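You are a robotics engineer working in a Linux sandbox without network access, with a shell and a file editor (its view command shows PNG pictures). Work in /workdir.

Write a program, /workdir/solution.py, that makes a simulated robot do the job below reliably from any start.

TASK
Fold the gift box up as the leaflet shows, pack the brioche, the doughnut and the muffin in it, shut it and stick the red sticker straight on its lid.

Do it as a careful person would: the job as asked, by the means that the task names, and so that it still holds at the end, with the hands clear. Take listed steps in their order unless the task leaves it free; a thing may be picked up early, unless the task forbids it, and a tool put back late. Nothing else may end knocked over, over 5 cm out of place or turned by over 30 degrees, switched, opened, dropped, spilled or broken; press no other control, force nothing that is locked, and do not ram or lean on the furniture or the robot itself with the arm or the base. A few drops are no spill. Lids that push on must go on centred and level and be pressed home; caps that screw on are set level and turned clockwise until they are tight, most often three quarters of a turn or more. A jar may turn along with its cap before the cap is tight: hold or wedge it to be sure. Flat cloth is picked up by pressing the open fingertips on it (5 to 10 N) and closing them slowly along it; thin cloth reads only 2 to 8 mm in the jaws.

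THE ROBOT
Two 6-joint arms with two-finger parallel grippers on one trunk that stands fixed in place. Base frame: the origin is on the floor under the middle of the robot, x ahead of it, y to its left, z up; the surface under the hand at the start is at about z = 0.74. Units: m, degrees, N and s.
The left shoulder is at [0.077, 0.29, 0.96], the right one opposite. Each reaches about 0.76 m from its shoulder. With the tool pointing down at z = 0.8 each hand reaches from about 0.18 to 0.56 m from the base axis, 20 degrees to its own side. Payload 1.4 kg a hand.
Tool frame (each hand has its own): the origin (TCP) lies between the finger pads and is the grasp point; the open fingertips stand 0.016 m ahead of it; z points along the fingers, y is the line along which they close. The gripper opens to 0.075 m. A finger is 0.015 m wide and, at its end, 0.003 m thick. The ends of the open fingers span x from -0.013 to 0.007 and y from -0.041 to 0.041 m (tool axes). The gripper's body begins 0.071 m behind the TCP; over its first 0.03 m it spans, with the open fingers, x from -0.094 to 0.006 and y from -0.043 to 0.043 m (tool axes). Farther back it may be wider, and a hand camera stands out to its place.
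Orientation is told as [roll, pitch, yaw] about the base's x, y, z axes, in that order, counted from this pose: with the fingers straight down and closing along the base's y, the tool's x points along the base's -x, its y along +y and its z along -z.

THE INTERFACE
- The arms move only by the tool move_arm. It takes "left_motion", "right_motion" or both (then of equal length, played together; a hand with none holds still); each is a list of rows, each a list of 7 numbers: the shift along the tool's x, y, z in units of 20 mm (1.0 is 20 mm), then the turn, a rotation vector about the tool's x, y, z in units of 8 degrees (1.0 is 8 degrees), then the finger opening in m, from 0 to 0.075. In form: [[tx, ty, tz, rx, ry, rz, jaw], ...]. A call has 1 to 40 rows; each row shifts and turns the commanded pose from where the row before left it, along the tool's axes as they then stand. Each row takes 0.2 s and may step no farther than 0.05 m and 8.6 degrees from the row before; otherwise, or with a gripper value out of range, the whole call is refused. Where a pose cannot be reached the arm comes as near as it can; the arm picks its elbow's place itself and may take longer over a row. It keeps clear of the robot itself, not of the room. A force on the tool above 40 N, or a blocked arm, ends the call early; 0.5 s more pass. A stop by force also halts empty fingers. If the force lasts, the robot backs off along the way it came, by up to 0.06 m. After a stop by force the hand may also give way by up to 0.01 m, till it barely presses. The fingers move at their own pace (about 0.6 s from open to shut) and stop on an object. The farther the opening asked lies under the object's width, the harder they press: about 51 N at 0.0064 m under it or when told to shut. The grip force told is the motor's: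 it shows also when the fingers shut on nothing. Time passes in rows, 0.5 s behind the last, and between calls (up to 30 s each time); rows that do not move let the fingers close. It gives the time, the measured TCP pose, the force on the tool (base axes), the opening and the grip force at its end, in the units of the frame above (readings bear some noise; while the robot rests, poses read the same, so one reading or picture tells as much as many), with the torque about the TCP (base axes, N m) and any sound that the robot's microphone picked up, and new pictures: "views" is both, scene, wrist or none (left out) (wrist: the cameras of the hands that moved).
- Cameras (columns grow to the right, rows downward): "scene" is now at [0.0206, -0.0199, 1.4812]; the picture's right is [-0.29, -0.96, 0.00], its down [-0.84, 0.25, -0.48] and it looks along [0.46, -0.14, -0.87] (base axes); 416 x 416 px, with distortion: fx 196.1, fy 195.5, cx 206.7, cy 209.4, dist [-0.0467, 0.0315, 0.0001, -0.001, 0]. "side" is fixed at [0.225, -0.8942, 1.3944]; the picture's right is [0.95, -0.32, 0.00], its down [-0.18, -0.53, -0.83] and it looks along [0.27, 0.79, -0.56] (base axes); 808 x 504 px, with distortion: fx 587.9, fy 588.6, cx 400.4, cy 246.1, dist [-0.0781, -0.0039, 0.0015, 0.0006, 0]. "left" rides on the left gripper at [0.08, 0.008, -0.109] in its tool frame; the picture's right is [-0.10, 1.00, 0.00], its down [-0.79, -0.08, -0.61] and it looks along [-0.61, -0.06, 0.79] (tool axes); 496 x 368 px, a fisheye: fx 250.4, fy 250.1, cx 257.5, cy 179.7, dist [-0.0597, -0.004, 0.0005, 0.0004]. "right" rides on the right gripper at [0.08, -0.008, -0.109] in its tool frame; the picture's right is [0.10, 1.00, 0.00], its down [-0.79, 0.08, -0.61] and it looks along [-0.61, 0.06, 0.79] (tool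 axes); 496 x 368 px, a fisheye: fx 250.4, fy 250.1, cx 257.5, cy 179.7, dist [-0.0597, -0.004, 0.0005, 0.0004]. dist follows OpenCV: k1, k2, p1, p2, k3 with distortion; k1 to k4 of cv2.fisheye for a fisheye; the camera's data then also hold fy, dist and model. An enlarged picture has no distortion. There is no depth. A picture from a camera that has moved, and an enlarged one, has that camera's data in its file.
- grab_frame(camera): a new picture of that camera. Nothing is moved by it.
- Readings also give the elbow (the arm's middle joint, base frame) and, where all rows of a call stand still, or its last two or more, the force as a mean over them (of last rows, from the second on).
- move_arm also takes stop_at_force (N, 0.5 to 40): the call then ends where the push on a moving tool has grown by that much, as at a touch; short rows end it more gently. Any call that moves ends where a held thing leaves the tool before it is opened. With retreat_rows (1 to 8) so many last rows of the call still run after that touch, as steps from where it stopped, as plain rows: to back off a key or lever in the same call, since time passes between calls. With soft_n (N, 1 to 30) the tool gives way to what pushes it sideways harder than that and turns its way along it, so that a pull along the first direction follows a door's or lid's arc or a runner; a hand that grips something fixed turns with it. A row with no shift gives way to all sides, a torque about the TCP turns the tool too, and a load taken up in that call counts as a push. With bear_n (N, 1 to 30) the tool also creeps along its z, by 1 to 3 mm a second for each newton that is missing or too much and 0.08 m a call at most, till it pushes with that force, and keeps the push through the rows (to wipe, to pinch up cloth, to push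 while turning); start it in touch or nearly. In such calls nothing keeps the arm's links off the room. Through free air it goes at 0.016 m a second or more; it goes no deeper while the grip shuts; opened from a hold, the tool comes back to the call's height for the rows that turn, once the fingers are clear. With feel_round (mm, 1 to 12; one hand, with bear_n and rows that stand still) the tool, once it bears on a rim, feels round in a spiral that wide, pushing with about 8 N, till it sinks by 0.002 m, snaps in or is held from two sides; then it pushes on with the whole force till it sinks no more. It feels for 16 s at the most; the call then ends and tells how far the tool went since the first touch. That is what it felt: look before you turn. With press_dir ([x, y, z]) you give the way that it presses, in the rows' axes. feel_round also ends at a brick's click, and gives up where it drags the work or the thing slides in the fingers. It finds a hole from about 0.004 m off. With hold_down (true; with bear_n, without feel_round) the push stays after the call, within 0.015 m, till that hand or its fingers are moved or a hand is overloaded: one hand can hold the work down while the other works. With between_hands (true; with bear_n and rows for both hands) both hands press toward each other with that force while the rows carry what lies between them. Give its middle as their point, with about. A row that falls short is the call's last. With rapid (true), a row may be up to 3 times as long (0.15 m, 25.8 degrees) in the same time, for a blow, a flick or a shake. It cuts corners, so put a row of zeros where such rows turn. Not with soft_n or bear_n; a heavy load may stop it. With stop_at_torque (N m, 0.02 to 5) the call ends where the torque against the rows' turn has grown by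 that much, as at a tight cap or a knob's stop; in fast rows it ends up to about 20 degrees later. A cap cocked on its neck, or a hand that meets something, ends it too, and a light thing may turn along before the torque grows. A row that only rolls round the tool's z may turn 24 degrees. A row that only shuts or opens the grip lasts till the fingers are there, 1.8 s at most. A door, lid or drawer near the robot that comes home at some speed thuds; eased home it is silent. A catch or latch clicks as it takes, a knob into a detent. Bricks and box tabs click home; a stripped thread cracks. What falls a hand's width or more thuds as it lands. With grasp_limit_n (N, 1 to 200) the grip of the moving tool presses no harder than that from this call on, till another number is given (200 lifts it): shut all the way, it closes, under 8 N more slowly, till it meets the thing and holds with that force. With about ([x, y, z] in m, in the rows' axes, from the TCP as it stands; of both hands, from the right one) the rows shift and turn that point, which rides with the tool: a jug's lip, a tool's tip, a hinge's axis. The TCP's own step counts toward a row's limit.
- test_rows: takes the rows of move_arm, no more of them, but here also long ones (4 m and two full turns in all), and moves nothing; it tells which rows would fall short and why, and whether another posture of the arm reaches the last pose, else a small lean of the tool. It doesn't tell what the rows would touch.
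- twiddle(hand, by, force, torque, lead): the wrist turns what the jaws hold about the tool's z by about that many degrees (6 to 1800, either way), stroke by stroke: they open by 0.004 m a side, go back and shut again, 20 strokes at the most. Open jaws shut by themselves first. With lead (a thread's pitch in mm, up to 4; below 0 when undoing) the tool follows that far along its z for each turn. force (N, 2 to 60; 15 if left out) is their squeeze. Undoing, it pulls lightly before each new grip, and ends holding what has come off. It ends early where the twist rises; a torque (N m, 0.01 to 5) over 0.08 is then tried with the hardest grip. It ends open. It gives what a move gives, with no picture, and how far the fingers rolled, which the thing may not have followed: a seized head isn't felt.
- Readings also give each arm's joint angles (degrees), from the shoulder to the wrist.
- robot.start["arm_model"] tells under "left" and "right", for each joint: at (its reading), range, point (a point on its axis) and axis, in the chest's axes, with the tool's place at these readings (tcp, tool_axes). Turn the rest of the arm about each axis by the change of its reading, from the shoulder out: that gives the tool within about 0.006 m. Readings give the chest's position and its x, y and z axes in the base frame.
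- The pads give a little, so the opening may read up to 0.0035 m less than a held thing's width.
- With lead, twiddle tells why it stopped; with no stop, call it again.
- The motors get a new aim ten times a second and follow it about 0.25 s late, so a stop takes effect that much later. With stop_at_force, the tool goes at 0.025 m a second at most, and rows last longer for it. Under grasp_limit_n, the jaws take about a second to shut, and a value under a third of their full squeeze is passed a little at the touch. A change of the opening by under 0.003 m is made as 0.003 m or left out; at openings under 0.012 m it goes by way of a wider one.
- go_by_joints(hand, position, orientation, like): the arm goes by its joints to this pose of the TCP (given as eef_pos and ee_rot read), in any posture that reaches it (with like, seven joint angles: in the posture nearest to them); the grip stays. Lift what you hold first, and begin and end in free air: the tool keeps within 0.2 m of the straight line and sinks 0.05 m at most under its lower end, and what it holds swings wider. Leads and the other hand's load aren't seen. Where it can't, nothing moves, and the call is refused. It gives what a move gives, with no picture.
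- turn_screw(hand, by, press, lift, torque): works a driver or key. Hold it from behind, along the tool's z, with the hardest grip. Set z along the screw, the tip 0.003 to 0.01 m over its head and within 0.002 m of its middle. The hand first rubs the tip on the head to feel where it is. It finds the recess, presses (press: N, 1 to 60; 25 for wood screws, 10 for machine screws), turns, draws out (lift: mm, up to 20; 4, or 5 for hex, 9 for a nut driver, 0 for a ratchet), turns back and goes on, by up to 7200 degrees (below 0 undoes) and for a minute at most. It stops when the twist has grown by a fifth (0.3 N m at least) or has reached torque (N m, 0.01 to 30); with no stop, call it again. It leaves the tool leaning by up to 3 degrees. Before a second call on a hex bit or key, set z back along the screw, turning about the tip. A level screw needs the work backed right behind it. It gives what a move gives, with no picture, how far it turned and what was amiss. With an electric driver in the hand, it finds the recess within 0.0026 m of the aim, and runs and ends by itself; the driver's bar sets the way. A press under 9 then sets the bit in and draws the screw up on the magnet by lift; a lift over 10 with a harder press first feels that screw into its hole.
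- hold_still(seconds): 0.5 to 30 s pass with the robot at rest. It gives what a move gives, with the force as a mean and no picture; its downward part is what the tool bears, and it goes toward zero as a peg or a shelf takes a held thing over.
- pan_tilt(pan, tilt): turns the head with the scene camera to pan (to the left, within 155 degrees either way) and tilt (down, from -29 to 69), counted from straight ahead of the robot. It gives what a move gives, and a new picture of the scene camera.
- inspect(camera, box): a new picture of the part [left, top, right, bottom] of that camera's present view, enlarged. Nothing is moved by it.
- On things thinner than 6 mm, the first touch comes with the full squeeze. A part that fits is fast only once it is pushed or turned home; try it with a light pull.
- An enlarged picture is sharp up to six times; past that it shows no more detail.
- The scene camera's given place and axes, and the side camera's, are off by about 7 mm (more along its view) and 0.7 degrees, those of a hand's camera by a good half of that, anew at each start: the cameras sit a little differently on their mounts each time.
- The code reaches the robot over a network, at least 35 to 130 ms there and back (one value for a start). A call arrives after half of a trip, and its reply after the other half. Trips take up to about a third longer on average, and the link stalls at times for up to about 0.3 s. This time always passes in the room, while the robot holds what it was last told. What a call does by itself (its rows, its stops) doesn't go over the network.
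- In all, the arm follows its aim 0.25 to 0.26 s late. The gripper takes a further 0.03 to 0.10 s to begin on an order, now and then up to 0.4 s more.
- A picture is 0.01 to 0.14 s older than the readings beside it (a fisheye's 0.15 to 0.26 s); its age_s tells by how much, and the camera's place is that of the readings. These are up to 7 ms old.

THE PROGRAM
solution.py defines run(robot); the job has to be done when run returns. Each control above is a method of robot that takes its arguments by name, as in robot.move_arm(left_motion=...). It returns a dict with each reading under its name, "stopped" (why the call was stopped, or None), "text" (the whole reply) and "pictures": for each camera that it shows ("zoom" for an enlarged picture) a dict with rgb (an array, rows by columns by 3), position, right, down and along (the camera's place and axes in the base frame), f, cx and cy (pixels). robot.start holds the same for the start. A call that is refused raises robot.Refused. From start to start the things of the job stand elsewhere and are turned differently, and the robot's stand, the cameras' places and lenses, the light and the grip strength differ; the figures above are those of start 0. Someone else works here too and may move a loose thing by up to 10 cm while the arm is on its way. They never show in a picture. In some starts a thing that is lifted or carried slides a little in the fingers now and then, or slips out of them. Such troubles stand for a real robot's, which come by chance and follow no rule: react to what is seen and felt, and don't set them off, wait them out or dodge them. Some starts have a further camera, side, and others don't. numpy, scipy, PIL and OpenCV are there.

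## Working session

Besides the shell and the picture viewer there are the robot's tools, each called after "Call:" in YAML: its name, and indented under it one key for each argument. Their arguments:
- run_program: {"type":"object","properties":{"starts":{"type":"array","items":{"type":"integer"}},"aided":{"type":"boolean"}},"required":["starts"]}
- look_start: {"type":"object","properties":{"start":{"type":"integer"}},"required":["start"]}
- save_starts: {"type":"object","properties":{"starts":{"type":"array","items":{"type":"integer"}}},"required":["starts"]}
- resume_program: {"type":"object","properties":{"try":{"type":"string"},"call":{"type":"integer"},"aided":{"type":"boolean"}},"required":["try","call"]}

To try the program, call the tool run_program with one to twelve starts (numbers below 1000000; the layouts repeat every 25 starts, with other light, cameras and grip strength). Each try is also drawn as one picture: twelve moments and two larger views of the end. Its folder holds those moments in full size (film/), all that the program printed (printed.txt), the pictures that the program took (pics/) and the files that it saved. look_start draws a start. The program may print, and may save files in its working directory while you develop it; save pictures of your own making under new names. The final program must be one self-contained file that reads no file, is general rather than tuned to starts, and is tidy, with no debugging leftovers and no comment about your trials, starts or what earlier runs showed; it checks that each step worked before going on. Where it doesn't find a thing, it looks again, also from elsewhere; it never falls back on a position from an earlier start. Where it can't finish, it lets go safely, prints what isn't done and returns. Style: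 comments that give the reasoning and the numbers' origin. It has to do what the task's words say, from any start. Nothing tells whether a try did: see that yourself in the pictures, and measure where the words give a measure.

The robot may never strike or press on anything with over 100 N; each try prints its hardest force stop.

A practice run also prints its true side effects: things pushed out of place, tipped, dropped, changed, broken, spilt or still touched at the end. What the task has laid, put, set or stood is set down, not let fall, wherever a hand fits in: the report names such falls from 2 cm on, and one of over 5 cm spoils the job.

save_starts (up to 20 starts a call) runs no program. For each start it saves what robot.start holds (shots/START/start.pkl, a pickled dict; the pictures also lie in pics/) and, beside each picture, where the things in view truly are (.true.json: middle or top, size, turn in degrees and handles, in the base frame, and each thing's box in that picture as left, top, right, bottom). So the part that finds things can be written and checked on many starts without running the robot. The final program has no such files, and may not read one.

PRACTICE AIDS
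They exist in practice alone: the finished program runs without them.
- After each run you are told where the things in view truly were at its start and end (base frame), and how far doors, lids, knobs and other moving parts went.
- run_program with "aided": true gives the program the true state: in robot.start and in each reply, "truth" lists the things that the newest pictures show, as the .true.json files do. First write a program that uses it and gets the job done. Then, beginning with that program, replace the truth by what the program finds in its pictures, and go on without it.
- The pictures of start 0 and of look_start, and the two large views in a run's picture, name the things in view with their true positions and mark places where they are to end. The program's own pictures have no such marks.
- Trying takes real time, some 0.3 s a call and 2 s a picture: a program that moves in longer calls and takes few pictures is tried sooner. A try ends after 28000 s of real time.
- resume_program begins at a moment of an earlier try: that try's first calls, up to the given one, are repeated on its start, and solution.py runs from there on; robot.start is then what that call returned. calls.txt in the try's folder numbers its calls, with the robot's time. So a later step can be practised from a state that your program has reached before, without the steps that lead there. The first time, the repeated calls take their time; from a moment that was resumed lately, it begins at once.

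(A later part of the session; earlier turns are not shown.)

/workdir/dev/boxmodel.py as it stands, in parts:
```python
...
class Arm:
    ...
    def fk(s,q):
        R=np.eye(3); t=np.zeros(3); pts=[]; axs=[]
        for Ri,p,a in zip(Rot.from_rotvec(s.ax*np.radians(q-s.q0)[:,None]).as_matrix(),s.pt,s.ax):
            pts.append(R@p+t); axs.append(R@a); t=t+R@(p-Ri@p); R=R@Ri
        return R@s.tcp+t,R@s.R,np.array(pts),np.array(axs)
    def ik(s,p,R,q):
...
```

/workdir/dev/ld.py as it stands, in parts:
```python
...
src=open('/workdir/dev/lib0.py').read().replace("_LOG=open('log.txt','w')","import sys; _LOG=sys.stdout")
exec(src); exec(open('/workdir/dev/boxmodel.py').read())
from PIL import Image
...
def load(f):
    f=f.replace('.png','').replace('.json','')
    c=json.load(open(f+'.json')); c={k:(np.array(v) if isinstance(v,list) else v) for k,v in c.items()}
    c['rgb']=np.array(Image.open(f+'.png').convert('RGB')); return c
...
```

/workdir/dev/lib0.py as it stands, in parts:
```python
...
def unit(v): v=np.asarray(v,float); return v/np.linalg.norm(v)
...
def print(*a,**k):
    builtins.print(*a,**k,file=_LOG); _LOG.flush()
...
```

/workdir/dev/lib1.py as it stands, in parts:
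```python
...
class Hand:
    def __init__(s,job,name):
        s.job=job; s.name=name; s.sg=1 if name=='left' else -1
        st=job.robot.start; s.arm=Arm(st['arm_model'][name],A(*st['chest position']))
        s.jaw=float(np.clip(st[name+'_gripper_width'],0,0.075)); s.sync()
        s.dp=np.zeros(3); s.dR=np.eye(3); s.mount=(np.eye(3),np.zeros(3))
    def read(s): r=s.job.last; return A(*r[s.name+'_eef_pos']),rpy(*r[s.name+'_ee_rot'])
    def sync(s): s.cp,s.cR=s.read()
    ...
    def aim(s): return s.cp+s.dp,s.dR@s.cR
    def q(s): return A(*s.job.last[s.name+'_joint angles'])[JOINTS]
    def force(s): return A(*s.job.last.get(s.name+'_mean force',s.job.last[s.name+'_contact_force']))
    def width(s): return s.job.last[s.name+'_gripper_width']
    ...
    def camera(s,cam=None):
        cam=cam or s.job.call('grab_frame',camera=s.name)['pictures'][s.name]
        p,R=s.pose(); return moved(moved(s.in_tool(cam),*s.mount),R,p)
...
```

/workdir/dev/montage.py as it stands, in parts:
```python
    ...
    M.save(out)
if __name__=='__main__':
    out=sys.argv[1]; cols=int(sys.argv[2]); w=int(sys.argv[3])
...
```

View /workdir/dev/m.png

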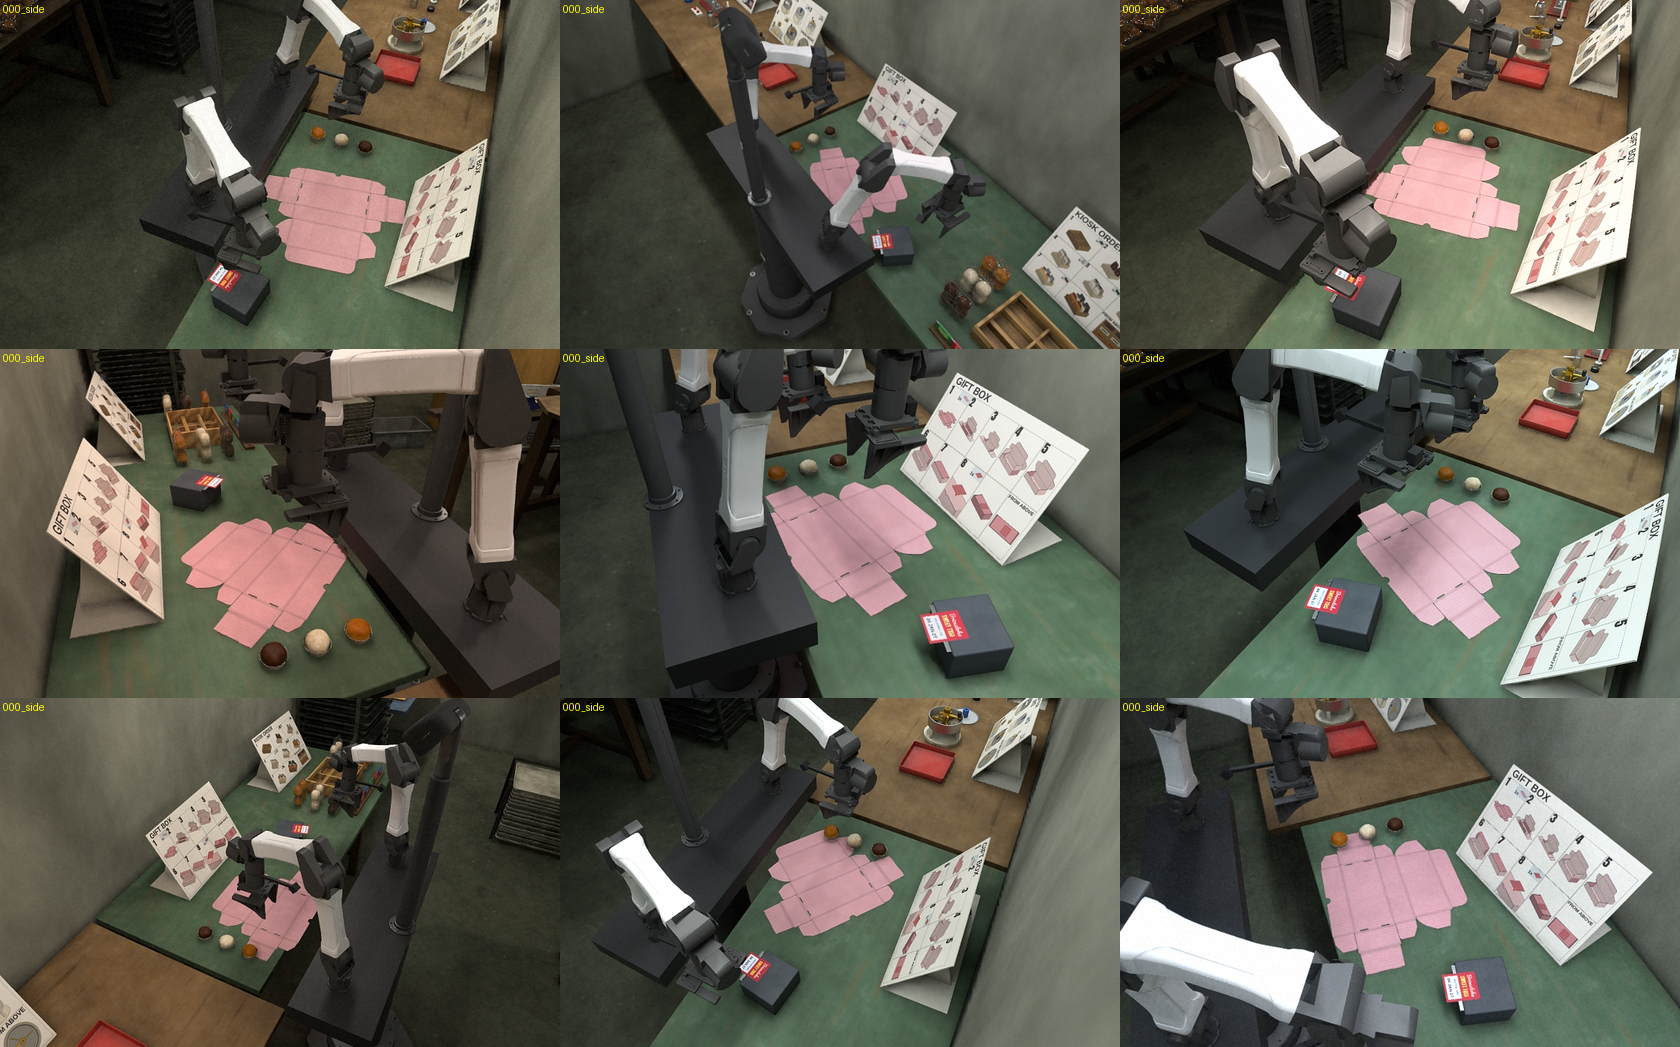

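```bash
cd /workdir; cat dev/e10.py; for r in 014 015 016; do echo == $r; cut -c1-170 runs/${r}*/log.txt | grep -v look | head -50; done; python3 -c "
import mujoco; print(mujoco.__version__)"; for g in osmesa egl; do MUJOCO_GL=$g python3 -c "
import mujoco
m=mujoco.MjModel.from_xml_string('<mujoco/>'); r=mujoco.Renderer(m,64,64); print('$g ok')" 2>&1 | tail -1; done
```

```text
def run(robot):
    j=Job(robot); j.from_truth(); W=j.W; L,R=j.L,j.R
    def retruth():
        c=truth(j.last,'gift box'); j.C=A(*c['centre']); j.C[2]=TABLE; j.B=rot([0,0,1],c['yaw']+90)
    j.move({L:[(W(0,250,160),j.B@rpy(0,0,0),0.075)],R:[(W(-20,-120,130),j.B@rpy(0,0,0),0.075)]})
    R.calibrate(); L.calibrate(); R.look(); L.look()
    def st(h,tag,pic=False):
        sg=h.sg
        if pic: j.call('inspect',camera=h.name,box=[260-90,90,260+90,224])
        p,Rm=h.pose(); print(tag,j.local(p+Rm@A(0,sg*h.width()/2,0.016)).round(1),j.local(p+Rm@A(0,-sg*h.width()/2,0.016)).round(1),h.width(),j.last[h.name+'_grasp_force'],h.force(),short(j.last))
    def pinch(h,u,edge,Lh,top,grip,press):
        sg=h.sg; print('PINCH',top,grip,press); retruth()
        def pose(vin,w,roll,jaw,cmdjaw):
            Rr=j.B@rpy(sg*roll,0,0); return (W(u,sg*vin,w)-Rr@A(0,-sg*jaw/2000,0.016),Rr,cmdjaw)
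        vin=edge+4-75
        h.move([pose(vin,60,0,75,0.075)]); h.look(); h.move([pose(vin,15,0,75,0.075)]); h.look()
        h.move([pose(vin,-press,0,75,0.075)],0.008); st(h,'down')
        h.move([pose(vin,-press,0,70,0)]*1,grasp_limit_n=grip); h.go(); st(h,'shut')
        d=edge-Lh-vin
        for a in top:
            e=A(d+Lh*np.cos(np.radians(a)),Lh*np.sin(np.radians(a)))
            h.move([pose(vin,-press,np.degrees(np.arctan2(e[1],e[0])),np.linalg.norm(e),0)],turn=8); st(h,a)
        h.go(jaw=0.075); st(h,'open',1)
        h.go(h.aim()[0]+A(0,0,0.1)); st(h,'up')
    def fold(h,u,hinge,Lh,tops):
        sg=h.sg
        def tip(dv,w,tilt): Rr=j.B@rpy(-sg*tilt,0,0); return (W(u,sg*(hinge+dv),w)-Rr@A(0,0,0.016),Rr,0)
        h.move([tip(Lh+10,60,50)]); h.move([tip(Lh+10,15,50)]); h.look(reach=(0.008,0.004,0.002))
        h.move([tip(Lh+10,-3,50),tip(Lh-15,-3,50)],0.005); st(h,'under',1)
        def arc(a,r=32): return tip(r*np.cos(np.radians(a))+4*np.sin(np.radians(a)),r*np.sin(np.radians(a))-4*np.cos(np.radians(a)),50-max(0,a-60)*0.3)
        for top in tops:
            h.move([arc(a) for a in range(10,top+1,10)],0.02); st(h,('to',top),1)
            h.move([arc(a) for a in range(top,9,-10)],0.02); st(h,'  back')
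            j.call('hold_still',seconds=3); st(h,'  3s')
        h.move([tip(Lh+30,10,50),tip(Lh+30,110,30)])
    pinch(R,-75,162,48.5,(12,24,36),14,35)
    retruth(); RL=j.B@rot([1,0,0],-30)@rpy(0,0,-90)
    L.go(W(-15,20,80),RL,0.075); L.look(); L.go(W(-15,0,20)); L.go(W(-15,0,-20),step=0.01); retruth()
    fold(R,-78,113.5,48.5,(40,60,90,120,150,170))
    j.call('hold_still',seconds=30); print(short(j.last))
    pinch(R,0,232,56,(12,24,36),14,35)
    j.call('hold_still',seconds=30); print(short(j.last))
== 014
left mount [-0.2 -4.  -6.4] [-0.3   0.    0.54]
right mount [ 1.2  2.2 -3.2] [ 0.14  0.   -0.24]
box [0.392, -0.008, 0.741] -88.0 
to 30 box [0.396, -0.01, 0.741] -86.0 front=1.0 [ 0.8  0.8 -1.1]
  back box [0.396, -0.01, 0.741] -86.0 
  3s box [0.396, -0.01, 0.741] -86.0 
to 60 box [0.396, -0.01, 0.741] -86.0  [-0.5 -0.7  0.1]
  back box [0.396, -0.01, 0.741] -86.0 
  3s box [0.396, -0.01, 0.741] -86.0 
to 90 box [0.396, -0.01, 0.741] -86.0  [-0.4 -0.5 -1.1]
  back box [0.396, -0.01, 0.741] -86.0 
  3s box [0.396, -0.01, 0.741] -86.0 
to 110 box [0.396, -0.01, 0.741] -86.0  [-0.3 -1.  -0.2]
  back box [0.396, -0.01, 0.741] -86.0 
  3s box [0.396, -0.01, 0.741] -86.0 
to 135 box [0.396, -0.01, 0.741] -86.0  [-2.  -0.2  0.6]
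  back box [0.396, -0.01, 0.741] -86.0 
  3s box [0.396, -0.01, 0.741] -86.0 
to 160 box [0.396, -0.01, 0.741] -86.0  [ 1.1  0.4 -0.2]
  back box [0.396, -0.01, 0.741] -86.0 
  3s box [0.396, -0.01, 0.741] -86.0 
  30s box [0.396, -0.01, 0.741] -86.0 
== 015
[[-148.0, 173.0], [-88.0, 118.0], [0.0, 0.0], [2.0, 175.0], [-88.0, 88.0], [2.0, 178.0], [-118.0, 118.0]]
right mount [ 1.1  1.7 -3.4] [ 0.09  0.   -0.15]
TRIAL fearR 60 6 35
down [ -76.6 -165.9    0.2] [-76.8 -91.6   1.9] 0.0744 0.1 [-1.2 -6.3 26.9] box [0.389, -0.005, 0.741] -88.0 
shut [ -76.4 -162.2    0.4] [-76.7 -92.3   2.2] 0.0699 4.9 [-0.44 -3.68 25.46] box [0.389, -0.006, 0.741] -88.0 
10 [ -76.7 -160.     9.5] [-77.  -92.    2.7] 0.0684 6.8 [ 0.4 -3.2 24.8] box [0.389, -0.006, 0.741] -88.0 Rfront ear=10.7
20 [ -76.6 -157.3   18.2] [-77.5 -94.    3.1] 0.0651 9.0 [ 0.1 -1.3 21.9] box [0.389, -0.006, 0.741] -88.0 Rfront ear=21.6
30 [ -75.4 -144.6   20.2] [-76.4 -98.8   3.2] 0.0488 0.1 [-0.5  3.2 19. ] box [0.389, -0.006, 0.741] -88.0 Rfront ear=9.5
40 [ -75.4 -129.8   18.2] [ -76.2 -101.5    3.7] 0.0318 0.0 [-1.   2.5 14.1] box [0.389, -0.008, 0.741] -88.0 Rfront ear=9.5
50 [ -75.5 -119.2   13.3] [ -75.8 -106.4    4.5] 0.0155 0.0 [0.6 3.1 8.6] box [0.389, -0.011, 0.741] -88.0 Rfront ear=9.5
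60 [ -77.9 -121.7    5.5] [ -77.9 -121.4    5.2] 0.0004 0.0 [-1.2 -1.2  5.2] box [0.389, -0.024, 0.741] -88.0 Rfront ear=9.5
open [ -71.9 -164.8   60.4] [ -79.  -118.4    3.8] 0.0736 0.2 [ 1.85 -1.34 10.  ] box [0.389, -0.024, 0.741] -88.0 Rfront ear=9.5
up [ -74.4 -143.7  108.9] [-75.1 -89.   58. ] 0.0747 0.1 [ 0.7 -1.2 -0.9] box [0.385, -0.009, 0.741] -88.0 Rfront ear=9.5
5s [ -74.3 -143.5  108.8] [-75.1 -88.8  57.9] 0.0747 0.0 [-0.02 -0.09 -0.21] box [0.385, -0.009, 0.741] -88.0 Rfront ear=9.5
TRIAL bearR 90 6 35
down [  76.3 -163.6    0.5] [ 76.3 -89.2   2. ] 0.0744 0.0 [-0.8 -3.4 12. ] box [0.385, -0.009, 0.741] -88.0 Rfront ear=9.5
shut [  76.6 -159.1    0.7] [ 76.6 -91.4   2.1] 0.0677 8.7 [-1.59 -2.88 13.66] box [0.385, -0.011, 0.741] -88.0 Rfront ear=9.5
10 [  76.5 -158.2    8.5] [ 76.4 -91.2   2.2] 0.0673 6.0 [-1.7 -2.2 12.8] box [0.385, -0.011, 0.741] -88.0 Rback ear=10.0 Rfront ear=9.5
20 [  80.1 -132.3    9.1] [  79.9 -104.8    3.2] 0.0281 0.1 [-1.8 -0.2 10.7] box [0.387, -0.019, 0.741] -88.0 Rback ear=3.4 Rfront ear=9.5
30 [  80.1 -116.4    4.3] [  80.1 -116.     4.1] 0.0004 0.1 [-1.7  0.8  9.2] box [0.386, -0.031, 0.741] -87.0 Rback ear=3.4 Rfront ear=9.5
40 [  79.8 -115.4    4.8] [  79.8 -115.1    4.6] 0.0004 0.0 [-2.5 -0.1  7.3] box [0.386, -0.031, 0.741] -87.0 Rback ear=3.4 Rfront ear=9.5
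  !! ['right hand out of reach, approached as far as the arm can: row 2 (row 2: joint 4 at its end (1 is at the shoulder); short by 0.003 m and 3.0 degrees)']
  STOP None
50 [ 107.2 -106.7   11.7] [ 107.2 -106.7   11.7] 0.0 0.1 [-4.5 -2.1 12.8] box [0.402, -0.032, 0.741] -84.0 Rback ear=3.4 Rfront ear=9.5
  !! ['right hand out of reach, approached as far as the arm can: row 1 (row 1: joint 4 at its end (1 is at the shoulder); short by 0.007 m and 3.0 degrees)']
  STOP None
60 [ 103.6 -110.7    5.2] [ 103.6 -110.7    5.2] 0.0 0.0 [1.2 1.  8.3] box [0.402, -0.036, 0.741] -82.0 Rback ear=3.4 Rfront ear=9.5
  !! ['right hand out of reach, approached as far as the arm can: row 1 (row 1: joint 4 at its end (1 is at the shoulder); short by 0.004 m and 3.0 degrees)']
  STOP None
70 [ 107.4 -108.2    6.3] [ 107.4 -108.2    6.3] 0.0 0.2 [1.5 0.9 9.2] box [0.403, -0.038, 0.741] -80.0 Rback ear=3.4 Rfront ear=9.5
  !! ['right hand out of reach, approached as far as the arm can: row 2 (row 2: joint 4 at its end (1 is at the shoulder); short by 0.003 m and 3.0 degrees)']
  STOP None
80 [ 107.4 -111.8    5.6] [ 107.4 -111.8    5.6] 0.0 0.0 [-4.5 -2.5 12.5] box [0.399, -0.045, 0.741] -77.0 Rback ear=3.4 Rfront ear=9.5
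  !! ['right hand out of reach, approached as far as the arm can: row 1 (row 1: joint 4 at its end (1 is at the shoulder); short by 0.004 m and 3.0 degrees)']
  STOP None
90 [ 104.5 -113.9    6.3] [ 104.5 -113.6    6.1] 0.0004 0.0 [2.8 1.9 9. ] box [0.394, -0.05, 0.741] -76.0 Rback ear=3.4 Rfront ear=9.5
open [ 118.5 -146.7   47.4] [122.7 -86.6   5.7] 0.0733 0.1 [-0.98 -2.26 13.65] box [0.417, -0.019, 0.741] -79.0 Rback ear=3.4 Rfront ear=9.5
  !! ['right hand out of reach, approached as far as the arm can: row 1 (row 1: joint 4 at its end (1 is at the shoulder); short by 0.009 m and 0.0 degrees)']
  STOP None
up [ 110.3 -148.9   48.6] [116.3 -88.3   6.6] 0.074 0.1 [3.5 0.1 9.7] box [0.413, -0.018, 0.741] -80.0 Rback ear=3.4 Rfront ear=9.5
5s [ 110.1 -148.6   48.2] [116.1 -88.2   6.5] 0.0736 0.1 [ 2.64 -0.28 10.06] box [0.413, -0.018, 0.741] -80.0 Rback ear=3.4 Rfront ear=9.5
TRIAL innerR 40 6 35
down [ -50.2 -237.6  -30.6] [ -46.  -163.3  -32.2] 0.0744 0.1 [-0.9  0.1 -0.5] box [0.354, -0.031, 0.741] -82.0 Rfront ear=9.5 Rback ear=3.4
shut [ -47.6 -222.3  -31. ] [ -45.  -174.7  -31.8] 0.0477 0.0 [-0.46 -0.32 -0.05] box [0.354, -0.031, 0.741] -82.0 Rfront ear=9.5 Rback ear=3.4
10 [ -45.6 -207.6  -24.9] [ -45.  -187.1  -27.9] 0.0207 0.1 [ 0.6 -0.5 -0.4] box [0.354, -0.031, 0.741] -82.0 Rfront ear=9.5 Rback ear=3.4
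20 [ -45.  -196.3  -22.9] [ -45.  -196.3  -22.9] 0.0 0.1 [-0.7  0.   0.7] box [0.354, -0.031, 0.741] -82.0 Rfront ear=9.5 Rback ear=3.4
30 [ -43.6 -194.9  -18.6] [ -43.6 -194.9  -18.6] 0.0 0.1 [-1.3 -0.2 -0.5] box [0.354, -0.031, 0.741] -82.0 Rfront ear=9.5 Rback ear=3.4
40 [ -42.7 -191.6  -14.2] [ -42.7 -191.6  -14.2] 0.0 0.0 [-0.1 -0.2 -0.1] box [0.354, -0.031, 0.741] -82.0 Rfront ear=9.5 Rback ear=3.4
open [ -40.7 -223.7    5.6] [ -45.1 -160.7  -34.3] 0.0747 0.0 [-0.15 -0.32  0.12] box [0.354, -0.031, 0.741] -82.0 Rfront ear=9.5 Rback ear=3.4
  !! ['right hand out of reach, approached as far as the arm can: row 3 (row 3: joint 4 at its end (1 is at the shoulder); short by 0.01 m and 0.0 degrees)']
== 016
right mount [ 0.9  1.8 -3.2] [ 0.07  0.   -0.11]
left mount [ -2.2  -4.5 -10.1] [ 2.3   0.   -4.33]
no fit
PINCH (12, 24, 36) 14 35
down [ -75.  -165.5    1.4] [-75.4 -91.1   2.6] 0.0744 0.2 [-1.1 -6.  26.3] box [0.389, -0.005, 0.741] -88.0 
shut [ -75.5 -160.8    1.3] [-75.7 -91.2   2.8] 0.0696 15.3 [-0.23 -6.35 25.38] box [0.389, -0.005, 0.741] -88.0 
12 [ -75.2 -159.4   11.2] [-75.8 -91.1   3. ] 0.0688 11.8 [-0.6 -3.1 23.4] box [0.389, -0.005, 0.741] -88.0 Rfront ear=12.3
24 [ -75.4 -155.6   21.2] [-76.7 -96.9   3.4] 0.0614 7.4 [ 0.  -1.5 21.5] box [0.389, -0.005, 0.741] -88.0 Rfront ear=25.4
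36 [ -75.  -145.1   23.9] [ -76.6 -104.2    4. ] 0.0455 0.0 [ 0.7  0.7 15.5] box [0.389, -0.005, 0.741] -88.0 Rfront ear=10.5
open [ -74.2 -167.8   39.2] [ -77.5 -103.4    3.8] 0.0736 0.0 [ 0.62 -0.24 18.06] box [0.389, -0.005, 0.741] -88.0 Rfront ear=10.5
up [ -75.1 -159.7   93.2] [-75.9 -92.5  61.3] 0.0744 0.0 [ 0.5 -0.3 -1.1] box [0.389, -0.004, 0.741] -89.0 Rfront ear=10.5
  !! ['left hand out of reach, approached as far as the arm can: row 8 (row 8: the arm would meet the other arm; short by 0.006 m and 2.0 degrees)']
  STOP None
  !! ['left hand out of reach, approached as far as the arm can: row 1 (row 1: the arm would meet the other arm; short by 0.026 m and 0.0 degrees)']
  STOP None
  !! ['left hand out of reach, approached as far as the arm can: row 1 (row 1: the arm would meet the other arm; short by 0.01 m and 0.0 degrees)']
  STOP None
under [ -75.2 -150.7   -0. ] [ -75.2 -150.7   -0. ] 0.0 0.0 [ 0.4 -4.2  3.2] box [0.394, 0.007, 0.741] -90.0 Rfront ear=12.1
('to', 40) [ -78.8 -139.4   17. ] [ -78.8 -139.4   17. ] 0.0 0.0 [ 1.  -0.1 -1.9] box [0.394, 0.016, 0.747] -92.0 tilt 2 Rfront ear=17.8
  back [ -79.4 -144.1    3.4] [ -79.4 -144.1    3.4] 0.0 0.0 [-1.7  0.2  0.6] box [0.394, 0.018, 0.741] -92.0 Rfront ear=12.5
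  3s [ -79.5 -144.     3.4] [ -79.5 -144.     3.4] 0.0 0.1 [-0.51  0.09  0.32] box [0.394, 0.018, 0.741] -92.0 Rfront ear=12.5
('to', 60) [ -78.7 -131.7   25.7] [ -78.7 -131.7   25.7] 0.0 0.1 [ 0.2 -1.2 -1.4] box [0.395, 0.025, 0.741] -93.0 Rfront ear=12.1
  back [ -79.7 -145.     3.5] [ -79.7 -145.     3.5] 0.0 0.0 [0.1 0.1 0.7] box [0.395, 0.025, 0.741] -93.0 Rfront ear=12.1
  3s [ -78.7 -144.9    3.2] [ -78.7 -144.9    3.2] 0.0 0.2 [0.08 0.11 0.21] box [0.395, 0.025, 0.741] -93.0 Rfront ear=12.1
('to', 90) [ -80.4 -117.2   31. ] [ -80.4 -117.2   31. ] 0.0 0.1 [ 0.  -0.3 -1.1] box [0.395, 0.025, 0.741] -93.0 Rfront ear=12.1
  back [ -79.2 -145.5    2.2] [ -79.2 -145.5    2.2] 0.0 0.1 [0.6 0.3 0.1] box [0.395, 0.025, 0.741] -93.0 Rfront ear=12.1
  3s [ -79.2 -145.4    2.1] [ -79.2 -145.4    2.1] 0.0 0.0 [-0.1   0.04  0.05] box [0.395, 0.025, 0.741] -93.0 Rfront ear=12.1
('to', 120) [ -80.6 -102.    28.3] [ -80.6 -102.    28.3] 0.0 0.1 [-0.4 -0.6 -1.3] box [0.395, 0.025, 0.741] -93.0 Rfront ear=12.1
  back [ -80.1 -145.5    1.8] [ -80.1 -145.5    1.8] 0.0 0.1 [ 0.   1.2 -0.1] box [0.395, 0.025, 0.741] -93.0 Rfront ear=12.1
  3s [ -80.1 -145.4    1.9] [ -80.1 -145.4    1.9] 0.0 0.0 [-0.38  0.04  0.34] box [0.395, 0.025, 0.741] -93.0 Rfront ear=12.1
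('to', 150) [-78.9 -88.3  20.6] [-78.9 -88.3  20.6] 0.0 0.1 [ 0.  -1.   0.1] box [0.395, 0.025, 0.741] -93.0 Rfront ear=12.1
  back [ -80.1 -144.9    1.9] [ -80.1 -144.9    1.9] 0.0 0.0 [-0.5  1.2  0.7] box [0.395, 0.025, 0.741] -93.0 Rfront ear=12.1
  3s [ -80.  -144.9    2. ] [ -80.  -144.9    2. ] 0.0 0.1 [-0.27 -0.05  0.21] box [0.395, 0.025, 0.741] -93.0 Rfront ear=12.1
('to', 170) [-78.4 -83.8  11.1] [-78.4 -83.8  11.1] 0.0 0.1 [-1.   0.3  0.1] box [0.395, 0.025, 0.741] -93.0 Rfront ear=12.1
  back [ -79.9 -145.9    1.8] [ -79.9 -145.9    1.8] 0.0 0.0 [-1.4  0.4  0.8] box [0.395, 0.025, 0.741] -93.0 Rfront ear=12.1
  3s [ -79.8 -145.9    1.8] [ -79.8 -145.9    1.8] 0.0 0.0 [-0.14  0.11  0.15] box [0.395, 0.025, 0.741] -93.0 Rfront ear=12.1
box [0.395, 0.025, 0.741] -93.0 Rfront ear=12.1
PINCH (12, 24, 36) 14 35
down [   0.7 -232.6    0.3] [   0.6 -157.9    1.8] 0.0747 0.0 [-2.6 -2.7 20.9] box [0.395, 0.025, 0.741] -93.0 Rfront ear=12.1
shut [   0.8 -229.4    0.2] [   0.7 -158.8    1.6] 0.0707 12.9 [-0.8  -2.73 19.41] box [0.395, 0.024, 0.741] -93.0 Rfront ear=12.1
12 [   0.4 -228.    11.5] [   0.3 -158.4    2. ] 0.0703 11.5 [-2.6 -2.4 19. ] box [0.395, 0.024, 0.741] -93.0 Rinner=6.8 Rwall top=5.2 Rfront ear=12.1
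24 [   1.4 -215.5   19.9] [   0.7 -162.     2.8] 0.0562 0.0 [-0.3  0.2 12.7] box [0.396, 0.022, 0.741] -93.0 Rfront ear=12.1
36 [   2.3 -203.2   22.9] [   1.3 -165.2    2.9] 0.0429 0.1 [-1.4  1.3 12.8] box [0.396, 0.02, 0.741] -93.0 Rfront ear=12.1
open [   1.4 -228.1   43.7] [  -1.8 -164.     5.4] 0.0747 0.0 [ 0.26 -0.9   2.75] box [0.395, 0.024, 0.741] -93.0 Rfront ear=12.1
up [   1.4 -227.8   98.3] [  -0.3 -162.5   61.2] 0.0751 0.1 [-0.9 -0.6 -0.1] box [0.395, 0.024, 0.741] -93.0 Rfront ear=12.1
box [0.395, 0.024, 0.741] -93.0 Rfront ear=12.1
3.10.0
AttributeError: 'NoneType' object has no attribute 'glGetError'
AttributeError: 'NoneType' object has no attribute 'eglQueryString'
```

```bash
cd /workdir; mkdir -p mock; cat > mock/sim.py <<'EOF'
"""My own rough stand-in for the robot and the box (development only)."""
import numpy as np, mujoco, pickle, json, glob, cv2
from scipy.spatial.transform import Rotation as Rot
from scipy.spatial import ConvexHull
G={}; exec("import numpy as np,cv2\nfrom scipy.spatial.transform import Rotation as Rot\ndef A(*v): return np.array(v,float)\ndef unit(v): v=np.asarray(v,float); return v/np.linalg.norm(v)\n"+open('/workdir/dev/boxmodel.py').read(),G)
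PANELS,HINGES,Arm,A=G['PANELS'],G['HINGES'],G['Arm'],G['A']
R0=np.diag([-1.,1,-1]); K6=[0,1,3,4,5,6]
def s_(v): return ' '.join('%.6g'%x for x in np.ravel(v))
def quat(R): return Rot.from_matrix(R).as_quat()[[3,0,1,2]]
def layout(n):
    T={}
    for f in sorted(glob.glob(f'/workdir/shots/{n%25}/pics/*.true.json')):
        for t in json.load(open(f)).get('things',[]): T.setdefault(t['name'],t)
    return T
class Refused(Exception): pass
class Sim:
    Refused=Refused
    def __init__(s,n=21,seed=0,box=None,mu=(0.35,0.35,0.55,0.9),iso=True,err=1.0,keep=0.565,pastries=None):
        s.rng=rng=np.random.default_rng(seed); s.iso=iso; s.keep=keep
        st=pickle.load(open(f'/workdir/shots/{n%25}/start.pkl','rb')); T=layout(n); s.T=T
        s.edge=round((T['brioche']['centre'][0]-0.095)/0.05)*0.05
        b=T['gift box']; box=box or (*b['centre'][:2],b['yaw']+90)
        meshes=[]; 
        def mesh(name,pts): meshes.append(f'<mesh name="{name}" vertex="{s_(pts)}"/>'); return name
        mt,mc,mf,mp=mu; s.arms={}; s.off={}; arms=''; act=''; eq=''
        for h in('left','right'):
            M=st['arm_model'][h]; a=s.arms[h]=Arm(M,A(*st['chest position'])); s.off[h]=rng.normal(0,0.7*err,6)*A(1,.6,.6,1.5,1.5,1.5)
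            x=''; pt=a.pt; wr=a.tcp+a.R@A(-0.0445,0,-0.17)
            ends=[(pt[0],pt[1],0.04),(pt[1],pt[2],0.035),(pt[2],pt[3],0.035),(pt[3],pt[4],0.033),(pt[4],wr,0.03),None]
            for i in range(6):
                com=pt[i] if i==5 else (ends[i][0]+ends[i][1])/2
                x+=f'<body name="{h}{i}" gravcomp="1"><inertial pos="{s_(com)}" mass="{[.3,1.2,1,.4,.4,.5][i]}" diaginertia=".002 .002 .002"/><joint name="{h}{i}" pos="{s_(pt[i])}" axis="{s_(a.ax[i])}" ref="{a.q0[i]}" armature="{.05 if i<3 else .01}" frictionloss="{[.6,.9,.9,.12,.12,.08][i]}" solreffriction="0.004 1" solimpfriction=".99 .999 .001"/>'
                if ends[i] and i>0: x+=f'<geom name="{h}_link{i}" class="{h}" type="capsule" fromto="{s_(ends[i][:2])}" size="{ends[i][2]}"/>'
                act+=f'<position name="{h}{i}" joint="{h}{i}" kp="{[80,80,80,20,10,10][i]}" kv="{[5,5,5,1.2,.8,.8][i]}"/>'
            x+=f'<body name="{h}_tool" gravcomp="1" pos="{s_(a.tcp)}" quat="{s_(quat(a.R))}"><inertial pos="0 0 -.05" mass=".1" diaginertia="1e-4 1e-4 1e-4"/>'
            x+=f'<geom name="{h}_body" class="{h}" type="box" pos="-.044 0 -.086" size=".05 .043 .015"/><geom name="{h}_motor" class="{h}" type="cylinder" fromto="-.0445 0 -.1 -.0445 0 -.17" size=".031"/>'
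            x+=f'<geom name="{h}_rod" class="{h}" type="capsule" fromto="-.02 0 -.125 .085 0 -.122" size=".008"/><geom name="{h}_cam" class="{h}" type="box" pos=".09 {.008 if h=="left" else -.008} -.12" euler="0 -37 0" size=".016 .016 .013"/>'
            for sg,nm in((1,'p'),(-1,'m')):
                x+=f'<body name="{h}_f{nm}" gravcomp="1"><inertial pos="0 0 -.03" mass=".08" diaginertia="1e-4 1e-4 1e-4"/><joint name="{h}_f{nm}" type="slide" axis="0 {sg} 0" range="0 .0375" armature="1" damping="60"/>'
                lv=[(16,-5,3),(-4,-20,7),(-22,-40,11),(-46,-92,17),(-68,-92,22)]
                for k in range(4):
                    P=[(xx,sg*yy,z) for z,x0,t in lv[k:k+2] for xx in(x0,7) for yy in(0.4,t)]
                    x+=f'<geom name="{h}_f{nm}{k}" class="{h}" type="mesh" mesh="{mesh(h+nm+str(k),np.array(P)/1000)}" friction="{mf}"/>'
                P=[(xx,sg*yy,z) for z,x0 in((15.9,-5),(-22,-30)) for xx in(x0,6.9) for yy in(0,1.5)]
                x+=f'<geom name="{h}_pad{nm}" class="{h}" type="mesh" mesh="{mesh(h+nm+"pad",np.array(P)/1000)}" friction="{mp}" condim="4"/></body>'
                act+=f'<motor name="{h}_f{nm}" joint="{h}_f{nm}"/>'
            eq+=f'<joint joint1="{h}_fp" joint2="{h}_fm" solref=".003 1" solimp=".99 .999 .001"/>'
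            arms+=x+'</body>'*7
        s.k={}
        def panel(n):
            parent,hinge,poly=PANELS[n]; P=np.array(poly,float)/1000; P=P[ConvexHull(P).vertices]
            area=ConvexHull(P).volume; lo,hi=P.min(0),P.max(0)
            x=f'<body name="{n}"'+(f' pos="{box[0]} {box[1]} .74076" euler="0 0 {box[2]}"><freejoint name="base"/>' if n=='base' else '>')
            if hinge:
                ax,c=hinge; L=(hi-lo)[1 if ax=='u' else 0]; s.k[n]=0.9*L
                x+=f'<joint name="{n}" pos="{s_([c/1000,0,0] if ax=="u" else [0,c/1000,0])}" axis="{s_([0,-np.sign(c),0] if ax=="u" else [np.sign(c),0,0])}" range="-1 172" stiffness="{s.k[n]}" damping="{s.k[n]*.03}" armature="3e-5" solreflimit=".003 1" solimplimit=".99 .999 .001"/>'
            if area>0.96*np.prod(hi-lo): g=f'type="box" pos="{s_([*(lo+hi)/2,0])}" size="{s_([*((hi-lo)/2-(A(.0015,0) if n[:5]=="inner" else 0)),.00075])}"'
            else: g=f'type="mesh" mesh="{mesh(n,[(*p,z) for p in P for z in(-.00075,.00075)])}"'
            x+=f'<geom name="{n}" class="card" {g} mass="{area*.5}"/>'
            return x+''.join(panel(c) for c in PANELS if PANELS[c][0]==n)+'</body>'
        card=panel('base'); things=''
        for i,nm in enumerate(('brioche','doughnut','muffin')):
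            c=pastries[i] if pastries else T[nm]['centre']
            things+=f'<body name="{nm}" pos="{c[0]} {c[1]} .7596"><freejoint/><geom name="{nm}" class="thing" type="cylinder" size=".025 .018" mass=".025" rgba=".8 .5 .1 1"/></body>'
        t=T['red sticker']; yaw=t['yaw']+90; c=A(*t['centre'][:2])+0.055*A(np.cos(np.radians(yaw)),np.sin(np.radians(yaw))); s.feeder=(c,yaw)
        xml=f'''<mujoco><compiler angle="degree"/><option timestep=".001" integrator="implicitfast" cone="elliptic" impratio="10" iterations="40" tolerance="1e-7"><flag multiccd="enable"/></option>
<default><geom solref=".003 1" solimp=".98 .999 .001" friction="{mt} .004"/>
<default class="left"><geom contype="1" conaffinity="30" rgba=".3 .3 .45 1" friction=".5" mass="0"/></default><default class="right"><geom contype="2" conaffinity="29" rgba=".35 .3 .3 1" friction=".5" mass="0"/></default>
<default class="card"><geom contype="4" conaffinity="31" rgba=".95 .6 .65 1" friction="{mc}"/></default><default class="thing"><geom contype="8" conaffinity="31"/></default><default class="room"><geom contype="16" conaffinity="15"/></default></default>
<asset>{''.join(meshes)}</asset><worldbody>
<geom name="table" class="room" type="box" pos="{s.edge+.35} 0 .72" size=".35 1 .02" rgba=".3 .5 .35 1"/>
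<geom name="plate" class="room" type="box" pos=".03 0 .872" size=".115 .42 .027" rgba=".2 .2 .2 1"/>
<geom name="feeder" class="room" type="box" pos="{c[0]} {c[1]} .7775" euler="0 0 {yaw}" size=".06 .059 .0375" rgba=".2 .2 .25 1"/>
<geom name="leaflet" class="room" type="box" pos="{s.edge+.46+.07} {b['centre'][1]} .86" euler="0 30 0" size=".002 .2 .14" rgba=".9 .9 .85 1"/>
{arms}{card}{things}</worldbody><contact>{''.join(f'<exclude body1="world" body2="{h}1"/><exclude body1="outer{S}" body2="inner{S}"/>' for h,S in(("left","L"),("right","R")))}</contact><equality>{eq}</equality><actuator>{act}</actuator></mujoco>'''
        s.m=m=mujoco.MjModel.from_xml_string(xml); s.d=d=mujoco.MjData(m)
        s.hq=np.array([m.joint(n).qposadr[0] for n in HINGES]); s.rest=np.zeros(len(HINGES)); s.peak=s.rest.copy(); s.lock={}
        s.jq={h:np.array([m.joint(f'{h}{i}').qposadr[0] for i in range(6)]) for h in s.arms}; s.ja={h:np.array([m.actuator(f'{h}{i}').id for i in range(6)]) for h in s.arms}
        s.fq={h:m.joint(h+'_fp').qposadr[0] for h in s.arms}; s.fa={h:m.actuator(h+'_fp').id for h in s.arms}
        s.qc={h:a.q0.copy() for h,a in s.arms.items()}; s.cmd={h:(a.tcp.copy(),a.R.copy()) for h,a in s.arms.items()}
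        s.jaw={h:0.075 for h in s.arms}; s.jawaim=dict(s.jaw); s.limit={h:51 for h in s.arms}; s.aim={h:q.copy() for h,q in s.qc.items()}; s.gf={h:0 for h in s.arms}
        for h in s.arms:
            d.qpos[s.jq[h]]=np.radians(s.qc[h]+s.off[h]); d.joint(h+'_fp').qpos=d.joint(h+'_fm').qpos=0.0375
        s.touch={}; s.film=[]; s.filming=None; s.gname=[m.geom(i).name for i in range(m.ngeom)]; s.stops=[]
        s.run(0.2); d.time=0; s.start={**s.reply(),'arm_model':st['arm_model'],'chest position':st['chest position']}
    def q(s,h): return np.degrees(s.d.qpos[s.jq[h]])-s.off[h]
    def tool(s,h): b=s.d.body(h+'_tool'); return b.xpos.copy(),b.xmat.reshape(3,3).copy()
    def box(s): b=s.d.body('base'); R=b.xmat.reshape(3,3).copy(); return R,b.xpos-R[:,2]*0.00075
    def ang(s): return dict(zip(HINGES,np.degrees(s.d.qpos[s.hq]).round(1).tolist()))
    def force(s,h):
        p,R,pts,axs=s.arms[h].fk(s.q(h)); J=np.r_[np.cross(axs,p-pts).T,axs.T]
        return -np.linalg.solve(J@J.T+1e-6*np.eye(6),J@s.d.actuator_force[s.ja[h]])
    def run(s,T,q1=None):
        m,d=s.m,s.d; n=max(1,round(T/0.01)); q0=dict(s.qc); f6=np.zeros(6)
        for i in range(n):
            for h in s.arms:
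                if q1 and h in q1: s.qc[h]=q0[h]+(q1[h]-q0[h])*(i+1)/n
                s.aim[h]+=(s.qc[h]-s.aim[h])*0.07; d.ctrl[s.ja[h]]=np.radians(s.aim[h]+s.off[h])
                s.jawaim[h]+=np.clip((s.jaw[h] or -0.0064)-s.jawaim[h],-.0013,.0013)
                w=2*d.qpos[s.fq[h]]; s.jawaim[h]=np.clip(s.jawaim[h],w-s.limit[h]/8000-.0005,w+.007)
                s.gf[h]=np.clip(8000*(w-s.jawaim[h]),-51,s.limit[h]); d.ctrl[s.fa[h]:s.fa[h]+2]=-s.gf[h]
            mujoco.mj_step(m,d,10)
            a=np.degrees(d.qpos[s.hq]); r=s.rest
            fast=s.keep*(a-10); slow=(s.keep+.065)*(a-7.3)
            r=np.maximum(r,fast); r=np.where(slow>r,r+(slow-r)*0.01/2.5,r)
            back=(a+10)/(1-(1/s.keep-1)) if s.iso else s.keep*(a+10)+np.maximum(0,a)*(1-s.keep)+10
            s.rest=np.minimum(r,back); sp=s.rest.copy()
            for S in'LR':
                k=[HINGES.index(n+S) for n in('outer','top','inner')]
                if S not in s.lock and abs(a[k[0]]-90)<8 and abs(a[k].sum()-270)<2.5: s.lock[S]=d.time
                if S in s.lock:
                    sp[k]=90
                    for n in('outer','top','inner'): m.joint(n+S).stiffness=3; m.joint(n+S).damping=.02
            m.qpos_spring[s.hq]=np.radians(sp); s.peak=np.maximum(s.peak,a)
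            if i%5==4:
                for k in range(d.ncon):
                    g=tuple(sorted(s.gname[x] for x in d.contact.geom[k]))
                    if g[0][:4] in('left','righ') or g[1][:4] in('left','righ') or 'table' not in g:
                        mujoco.mj_contactForce(m,d,k,f6)
                        if f6[0]>0.15: s.touch[g]=max(s.touch.get(g,0),f6[0])
        if s.filming and d.time-(s.film[-1][0] if s.film else -9)>=s.filming: s.film.append((d.time,d.qpos.copy()))
    def reply(s,stopped=None,text=''):
        r={'stopped':stopped,'text':text,'clock':round(s.d.time,1),'pictures':{}}
        for h,a in s.arms.items():
            q=s.q(h); p,R,_,_=a.fk(q); F=s.force(h)
            r.update({h+'_eef_pos':p.round(4).tolist(),h+'_ee_rot':Rot.from_matrix(R@R0).as_euler('xyz',degrees=True).round(2).tolist(),h+'_contact_force':F[:3].round(1).tolist(),h+'_ft_torque':F[3:].round(2).tolist(),
              h+'_gripper_width':round(2*s.d.qpos[s.fq[h]],4),h+'_grasp_force':round(max(0,s.gf[h]),1),h+'_joint angles':np.insert(q,2,0).round(2).tolist()})
        return r
    def move_arm(s,left_motion=None,right_motion=None,grasp_limit_n=None,stop_at_force=None,views=None,**kw):
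        assert not kw,kw
        plan={h:r for h,r in(('left',left_motion),('right',right_motion)) if r}; n=len(next(iter(plan.values()))); assert n<=40
        stopped=None; text=''; F0={h:s.force(h)[:3] for h in plan}
        for h in plan:
            if grasp_limit_n: s.limit[h]=min(51,grasp_limit_n)
        for i in range(n):
            q1={}; T=0.2
            for h,rows in plan.items():
                r=np.array(rows[i]); p,R=s.cmd[h]; a=s.arms[h]
                if np.linalg.norm(r[:3])>2.5 or np.linalg.norm(r[3:6])>(3 if np.abs(r[3:5]).max()<1e-6 else 1.075) or not 0<=r[6]<=0.075: raise Refused(str(r))
                p,R=p+R@r[:3]*0.02,R@Rot.from_rotvec(np.radians(r[3:6]*8)).as_matrix(); q=a.ik(p,R,s.qc[h])
                if q is None or (q<a.lim[:,0]).any() or (q>a.lim[:,1]).any():
                    text+=f'{h} hand out of reach, row {i+1} '+('far' if q is None else str(q.round(0))); continue
                if np.abs(r[:6]).max()==0 and abs(r[6]-s.jaw[h])>.003: T=max(T,.7)
                s.cmd[h]=(p,R); q1[h]=q; s.jaw[h]=r[6]
                if stop_at_force: T=max(T,np.linalg.norm(r[:3])*.02/.025)
            if text: break
            s.run(T,q1)
            for h in plan:
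                F=s.force(h)[:3]
                if np.linalg.norm(F)>40: stopped=f'{h}: force passed its limit at {np.linalg.norm(F):.0f} N'; s.stops.append(stopped)
                elif stop_at_force and np.linalg.norm(F-F0[h])>stop_at_force: stopped=f'{h}: touch'
            if stopped: break
        if stopped or text:
            if text: s.run(.4)
            for h in plan: s.qc[h]=s.q(h); s.cmd[h]=s.arms[h].fk(s.qc[h])[:2]
        s.run(0.55); return s.reply(stopped,text)
    def hold_still(s,seconds):
        for _ in range(round(seconds*2)): s.run(.5)
        return s.reply()
    def contacts(s,skip=()):
        t={k:v for k,v in s.touch.items()}; s.touch={}
        return ' '.join(f"{a}|{b}:{v:.0f}".replace('left_','L').replace('right_','R') for (a,b),v in sorted(t.items(),key=lambda x:-x[1]) if not(a[:4] in('left','righ') and a[:4]==b[:4]))
    def draw(s,az=-60,el=25,dist=.6,at=None,size=(360,280),qpos=None,text=''):
        m=s.m; d=s.d
        if qpos is not None: d=mujoco.MjData(m); d.qpos[:]=qpos; mujoco.mj_kinematics(m,d)
        at=d.body('base').xpos+A(0,0,.06) if at is None else A(*at)
        z=-A(np.cos(np.radians(az))*np.cos(np.radians(el)),np.sin(np.radians(az))*np.cos(np.radians(el)),np.sin(np.radians(el)))
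        x=np.cross(z,[0,0,1]); x/=np.linalg.norm(x); y=np.cross(z,x); W,H=size; sc=W/dist
        img=np.full((H,W,3),30,np.uint8); zb=np.full((H,W),9.0); C=np.stack([x,y,z],1)
        for g in range(m.ngeom):
            if s.gname[g] in('leaflet','plate') and el<80 or s.gname[g][-5:] in('link1','link2'): continue
            V,F,N=s.hull(g); R=d.geom_xmat[g].reshape(3,3); P=(V@R.T+d.geom_xpos[g]-at)@C; n=N@R.T@C; uv=P[:,:2]*sc+A(W/2,H/2)
            for f,nn in zip(F,n):
                if nn[2]>-1e-3: continue
                x0,y0=np.maximum(np.floor(uv[f].min(0)),0).astype(int); x1,y1=np.minimum(np.ceil(uv[f].max(0))+1,(W,H)).astype(int)
                if x1<=x0 or y1<=y0: continue
                mk=np.zeros((y1-y0,x1-x0),np.uint8); cv2.fillConvexPoly(mk,np.round((uv[f]-(x0,y0))*16).astype(np.int32),1,shift=4)
                yy,xx=np.nonzero(mk); yy+=y0; xx+=x0
                dep=np.clip((nn@P[f[0]]-nn[0]*(xx-W/2)/sc-nn[1]*(yy-H/2)/sc)/nn[2],P[f,2].min(),P[f,2].max()); ok=dep<zb[yy,xx]
                zb[yy[ok],xx[ok]]=dep[ok]; img[yy[ok],xx[ok]]=np.clip(m.geom_rgba[g,:3]*255*(.62+.45*(nn@A(.35,-.7,-.6))),0,255)
        e=np.abs(cv2.Laplacian(zb,cv2.CV_64F))>.006; img[e]=img[e]*.55
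        cv2.putText(img,text,(3,12),0,.4,(255,255,0)); return img
    def hull(s,g):
        m=s.m; s._h=getattr(s,'_h',{})
        if g not in s._h:
            t,z=m.geom_type[g],m.geom_size[g]; a=np.arange(10)*np.pi/5
            if t==7: k=m.geom_dataid[g]; V=m.mesh_vert[m.mesh_vertadr[k]:][:m.mesh_vertnum[k]].astype(float)
            elif t==6: V=np.array([(i,j,k) for i in(-1,1) for j in(-1,1) for k in(-1,1)])*z
            else: V=np.array([(z[0]*np.cos(b),z[0]*np.sin(b),k*z[1]) for b in a for k in(-1,1)]+([(0,0,k*(z[0]+z[1])) for k in(-1,1)] if t==3 else []))
            h=ConvexHull(V); s._h[g]=(V,h.simplices,h.equations[:,:3])
        return s._h[g]
def sheet(ims,cols=4,out='/workdir/dev/m.png'):
    ims=list(ims); ims+=[np.zeros_like(ims[0])]*(-len(ims)%cols)
    cv2.imwrite(out,np.vstack([np.hstack(ims[i:i+cols]) for i in range(0,len(ims),cols)])[...,::-1])
if __name__=='__main__':
    import time; t=time.time(); s=Sim(21); print('build',time.time()-t); t=time.time()
    r=s.move_arm(right_motion=[[0,0,1,0,0,0,0.03]]*5); print(r,time.time()-t); print(s.ang(),s.box(),s.contacts())
    sheet([s.draw(),s.draw(180,89,1.0),s.draw(-150,30,.8)],3)
EOF
python3 mock/sim.py
```

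```text
build 0.06831932067871094
{'stopped': None, 'text': '', 'clock': 1.5, 'pictures': {}, 'left_eef_pos': [0.2912, 0.1649, 0.9869], 'left_ee_rot': [0.19, -0.19, -0.11], 'left_contact_force': [0.0, -0.0, -0.0], 'left_ft_torque': [-0.0, -0.0, 0.0], 'left_gripper_width': np.float64(0.075), 'left_grasp_force': 0, 'left_joint angles': [26.3, 7.44, 0.0, 95.03, 77.45, 90.25, 26.19], 'right_eef_pos': [0.2897, -0.4303, 0.8819], 'right_ee_rot': [-1.36, -0.95, -0.08], 'right_contact_force': [1.2, 1.0, 4.1], 'right_ft_torque': [-0.08, 0.2, -0.01], 'right_gripper_width': np.float64(0.0373), 'right_grasp_force': np.float64(2.8), 'right_joint angles': [-25.02, 9.71, 0.0, 116.72, 52.13, 90.83, -24.94]} 0.31363630294799805
{'front': -0.0, 'back': 0.0, 'lid': -0.0, 'tuck': 0.0, 'fearL': 0.0, 'bearL': 0.0, 'outerL': 0.0, 'topL': -0.0, 'innerL': 0.0, 'wingL': -0.0, 'fearR': 0.0, 'bearR': 0.0, 'outerR': 0.0, 'topR': -0.0, 'innerR': 0.0, 'wingR': 0.0} (array([[ 9.99390826e-01, -3.48995373e-02,  8.34205259e-08],
       [ 3.48995373e-02,  9.99390826e-01, -4.11815680e-08],
       [-8.19324905e-08,  4.40678190e-08,  1.00000000e+00]]), array([ 0.389     , -0.00499998,  0.73999993])) 
```

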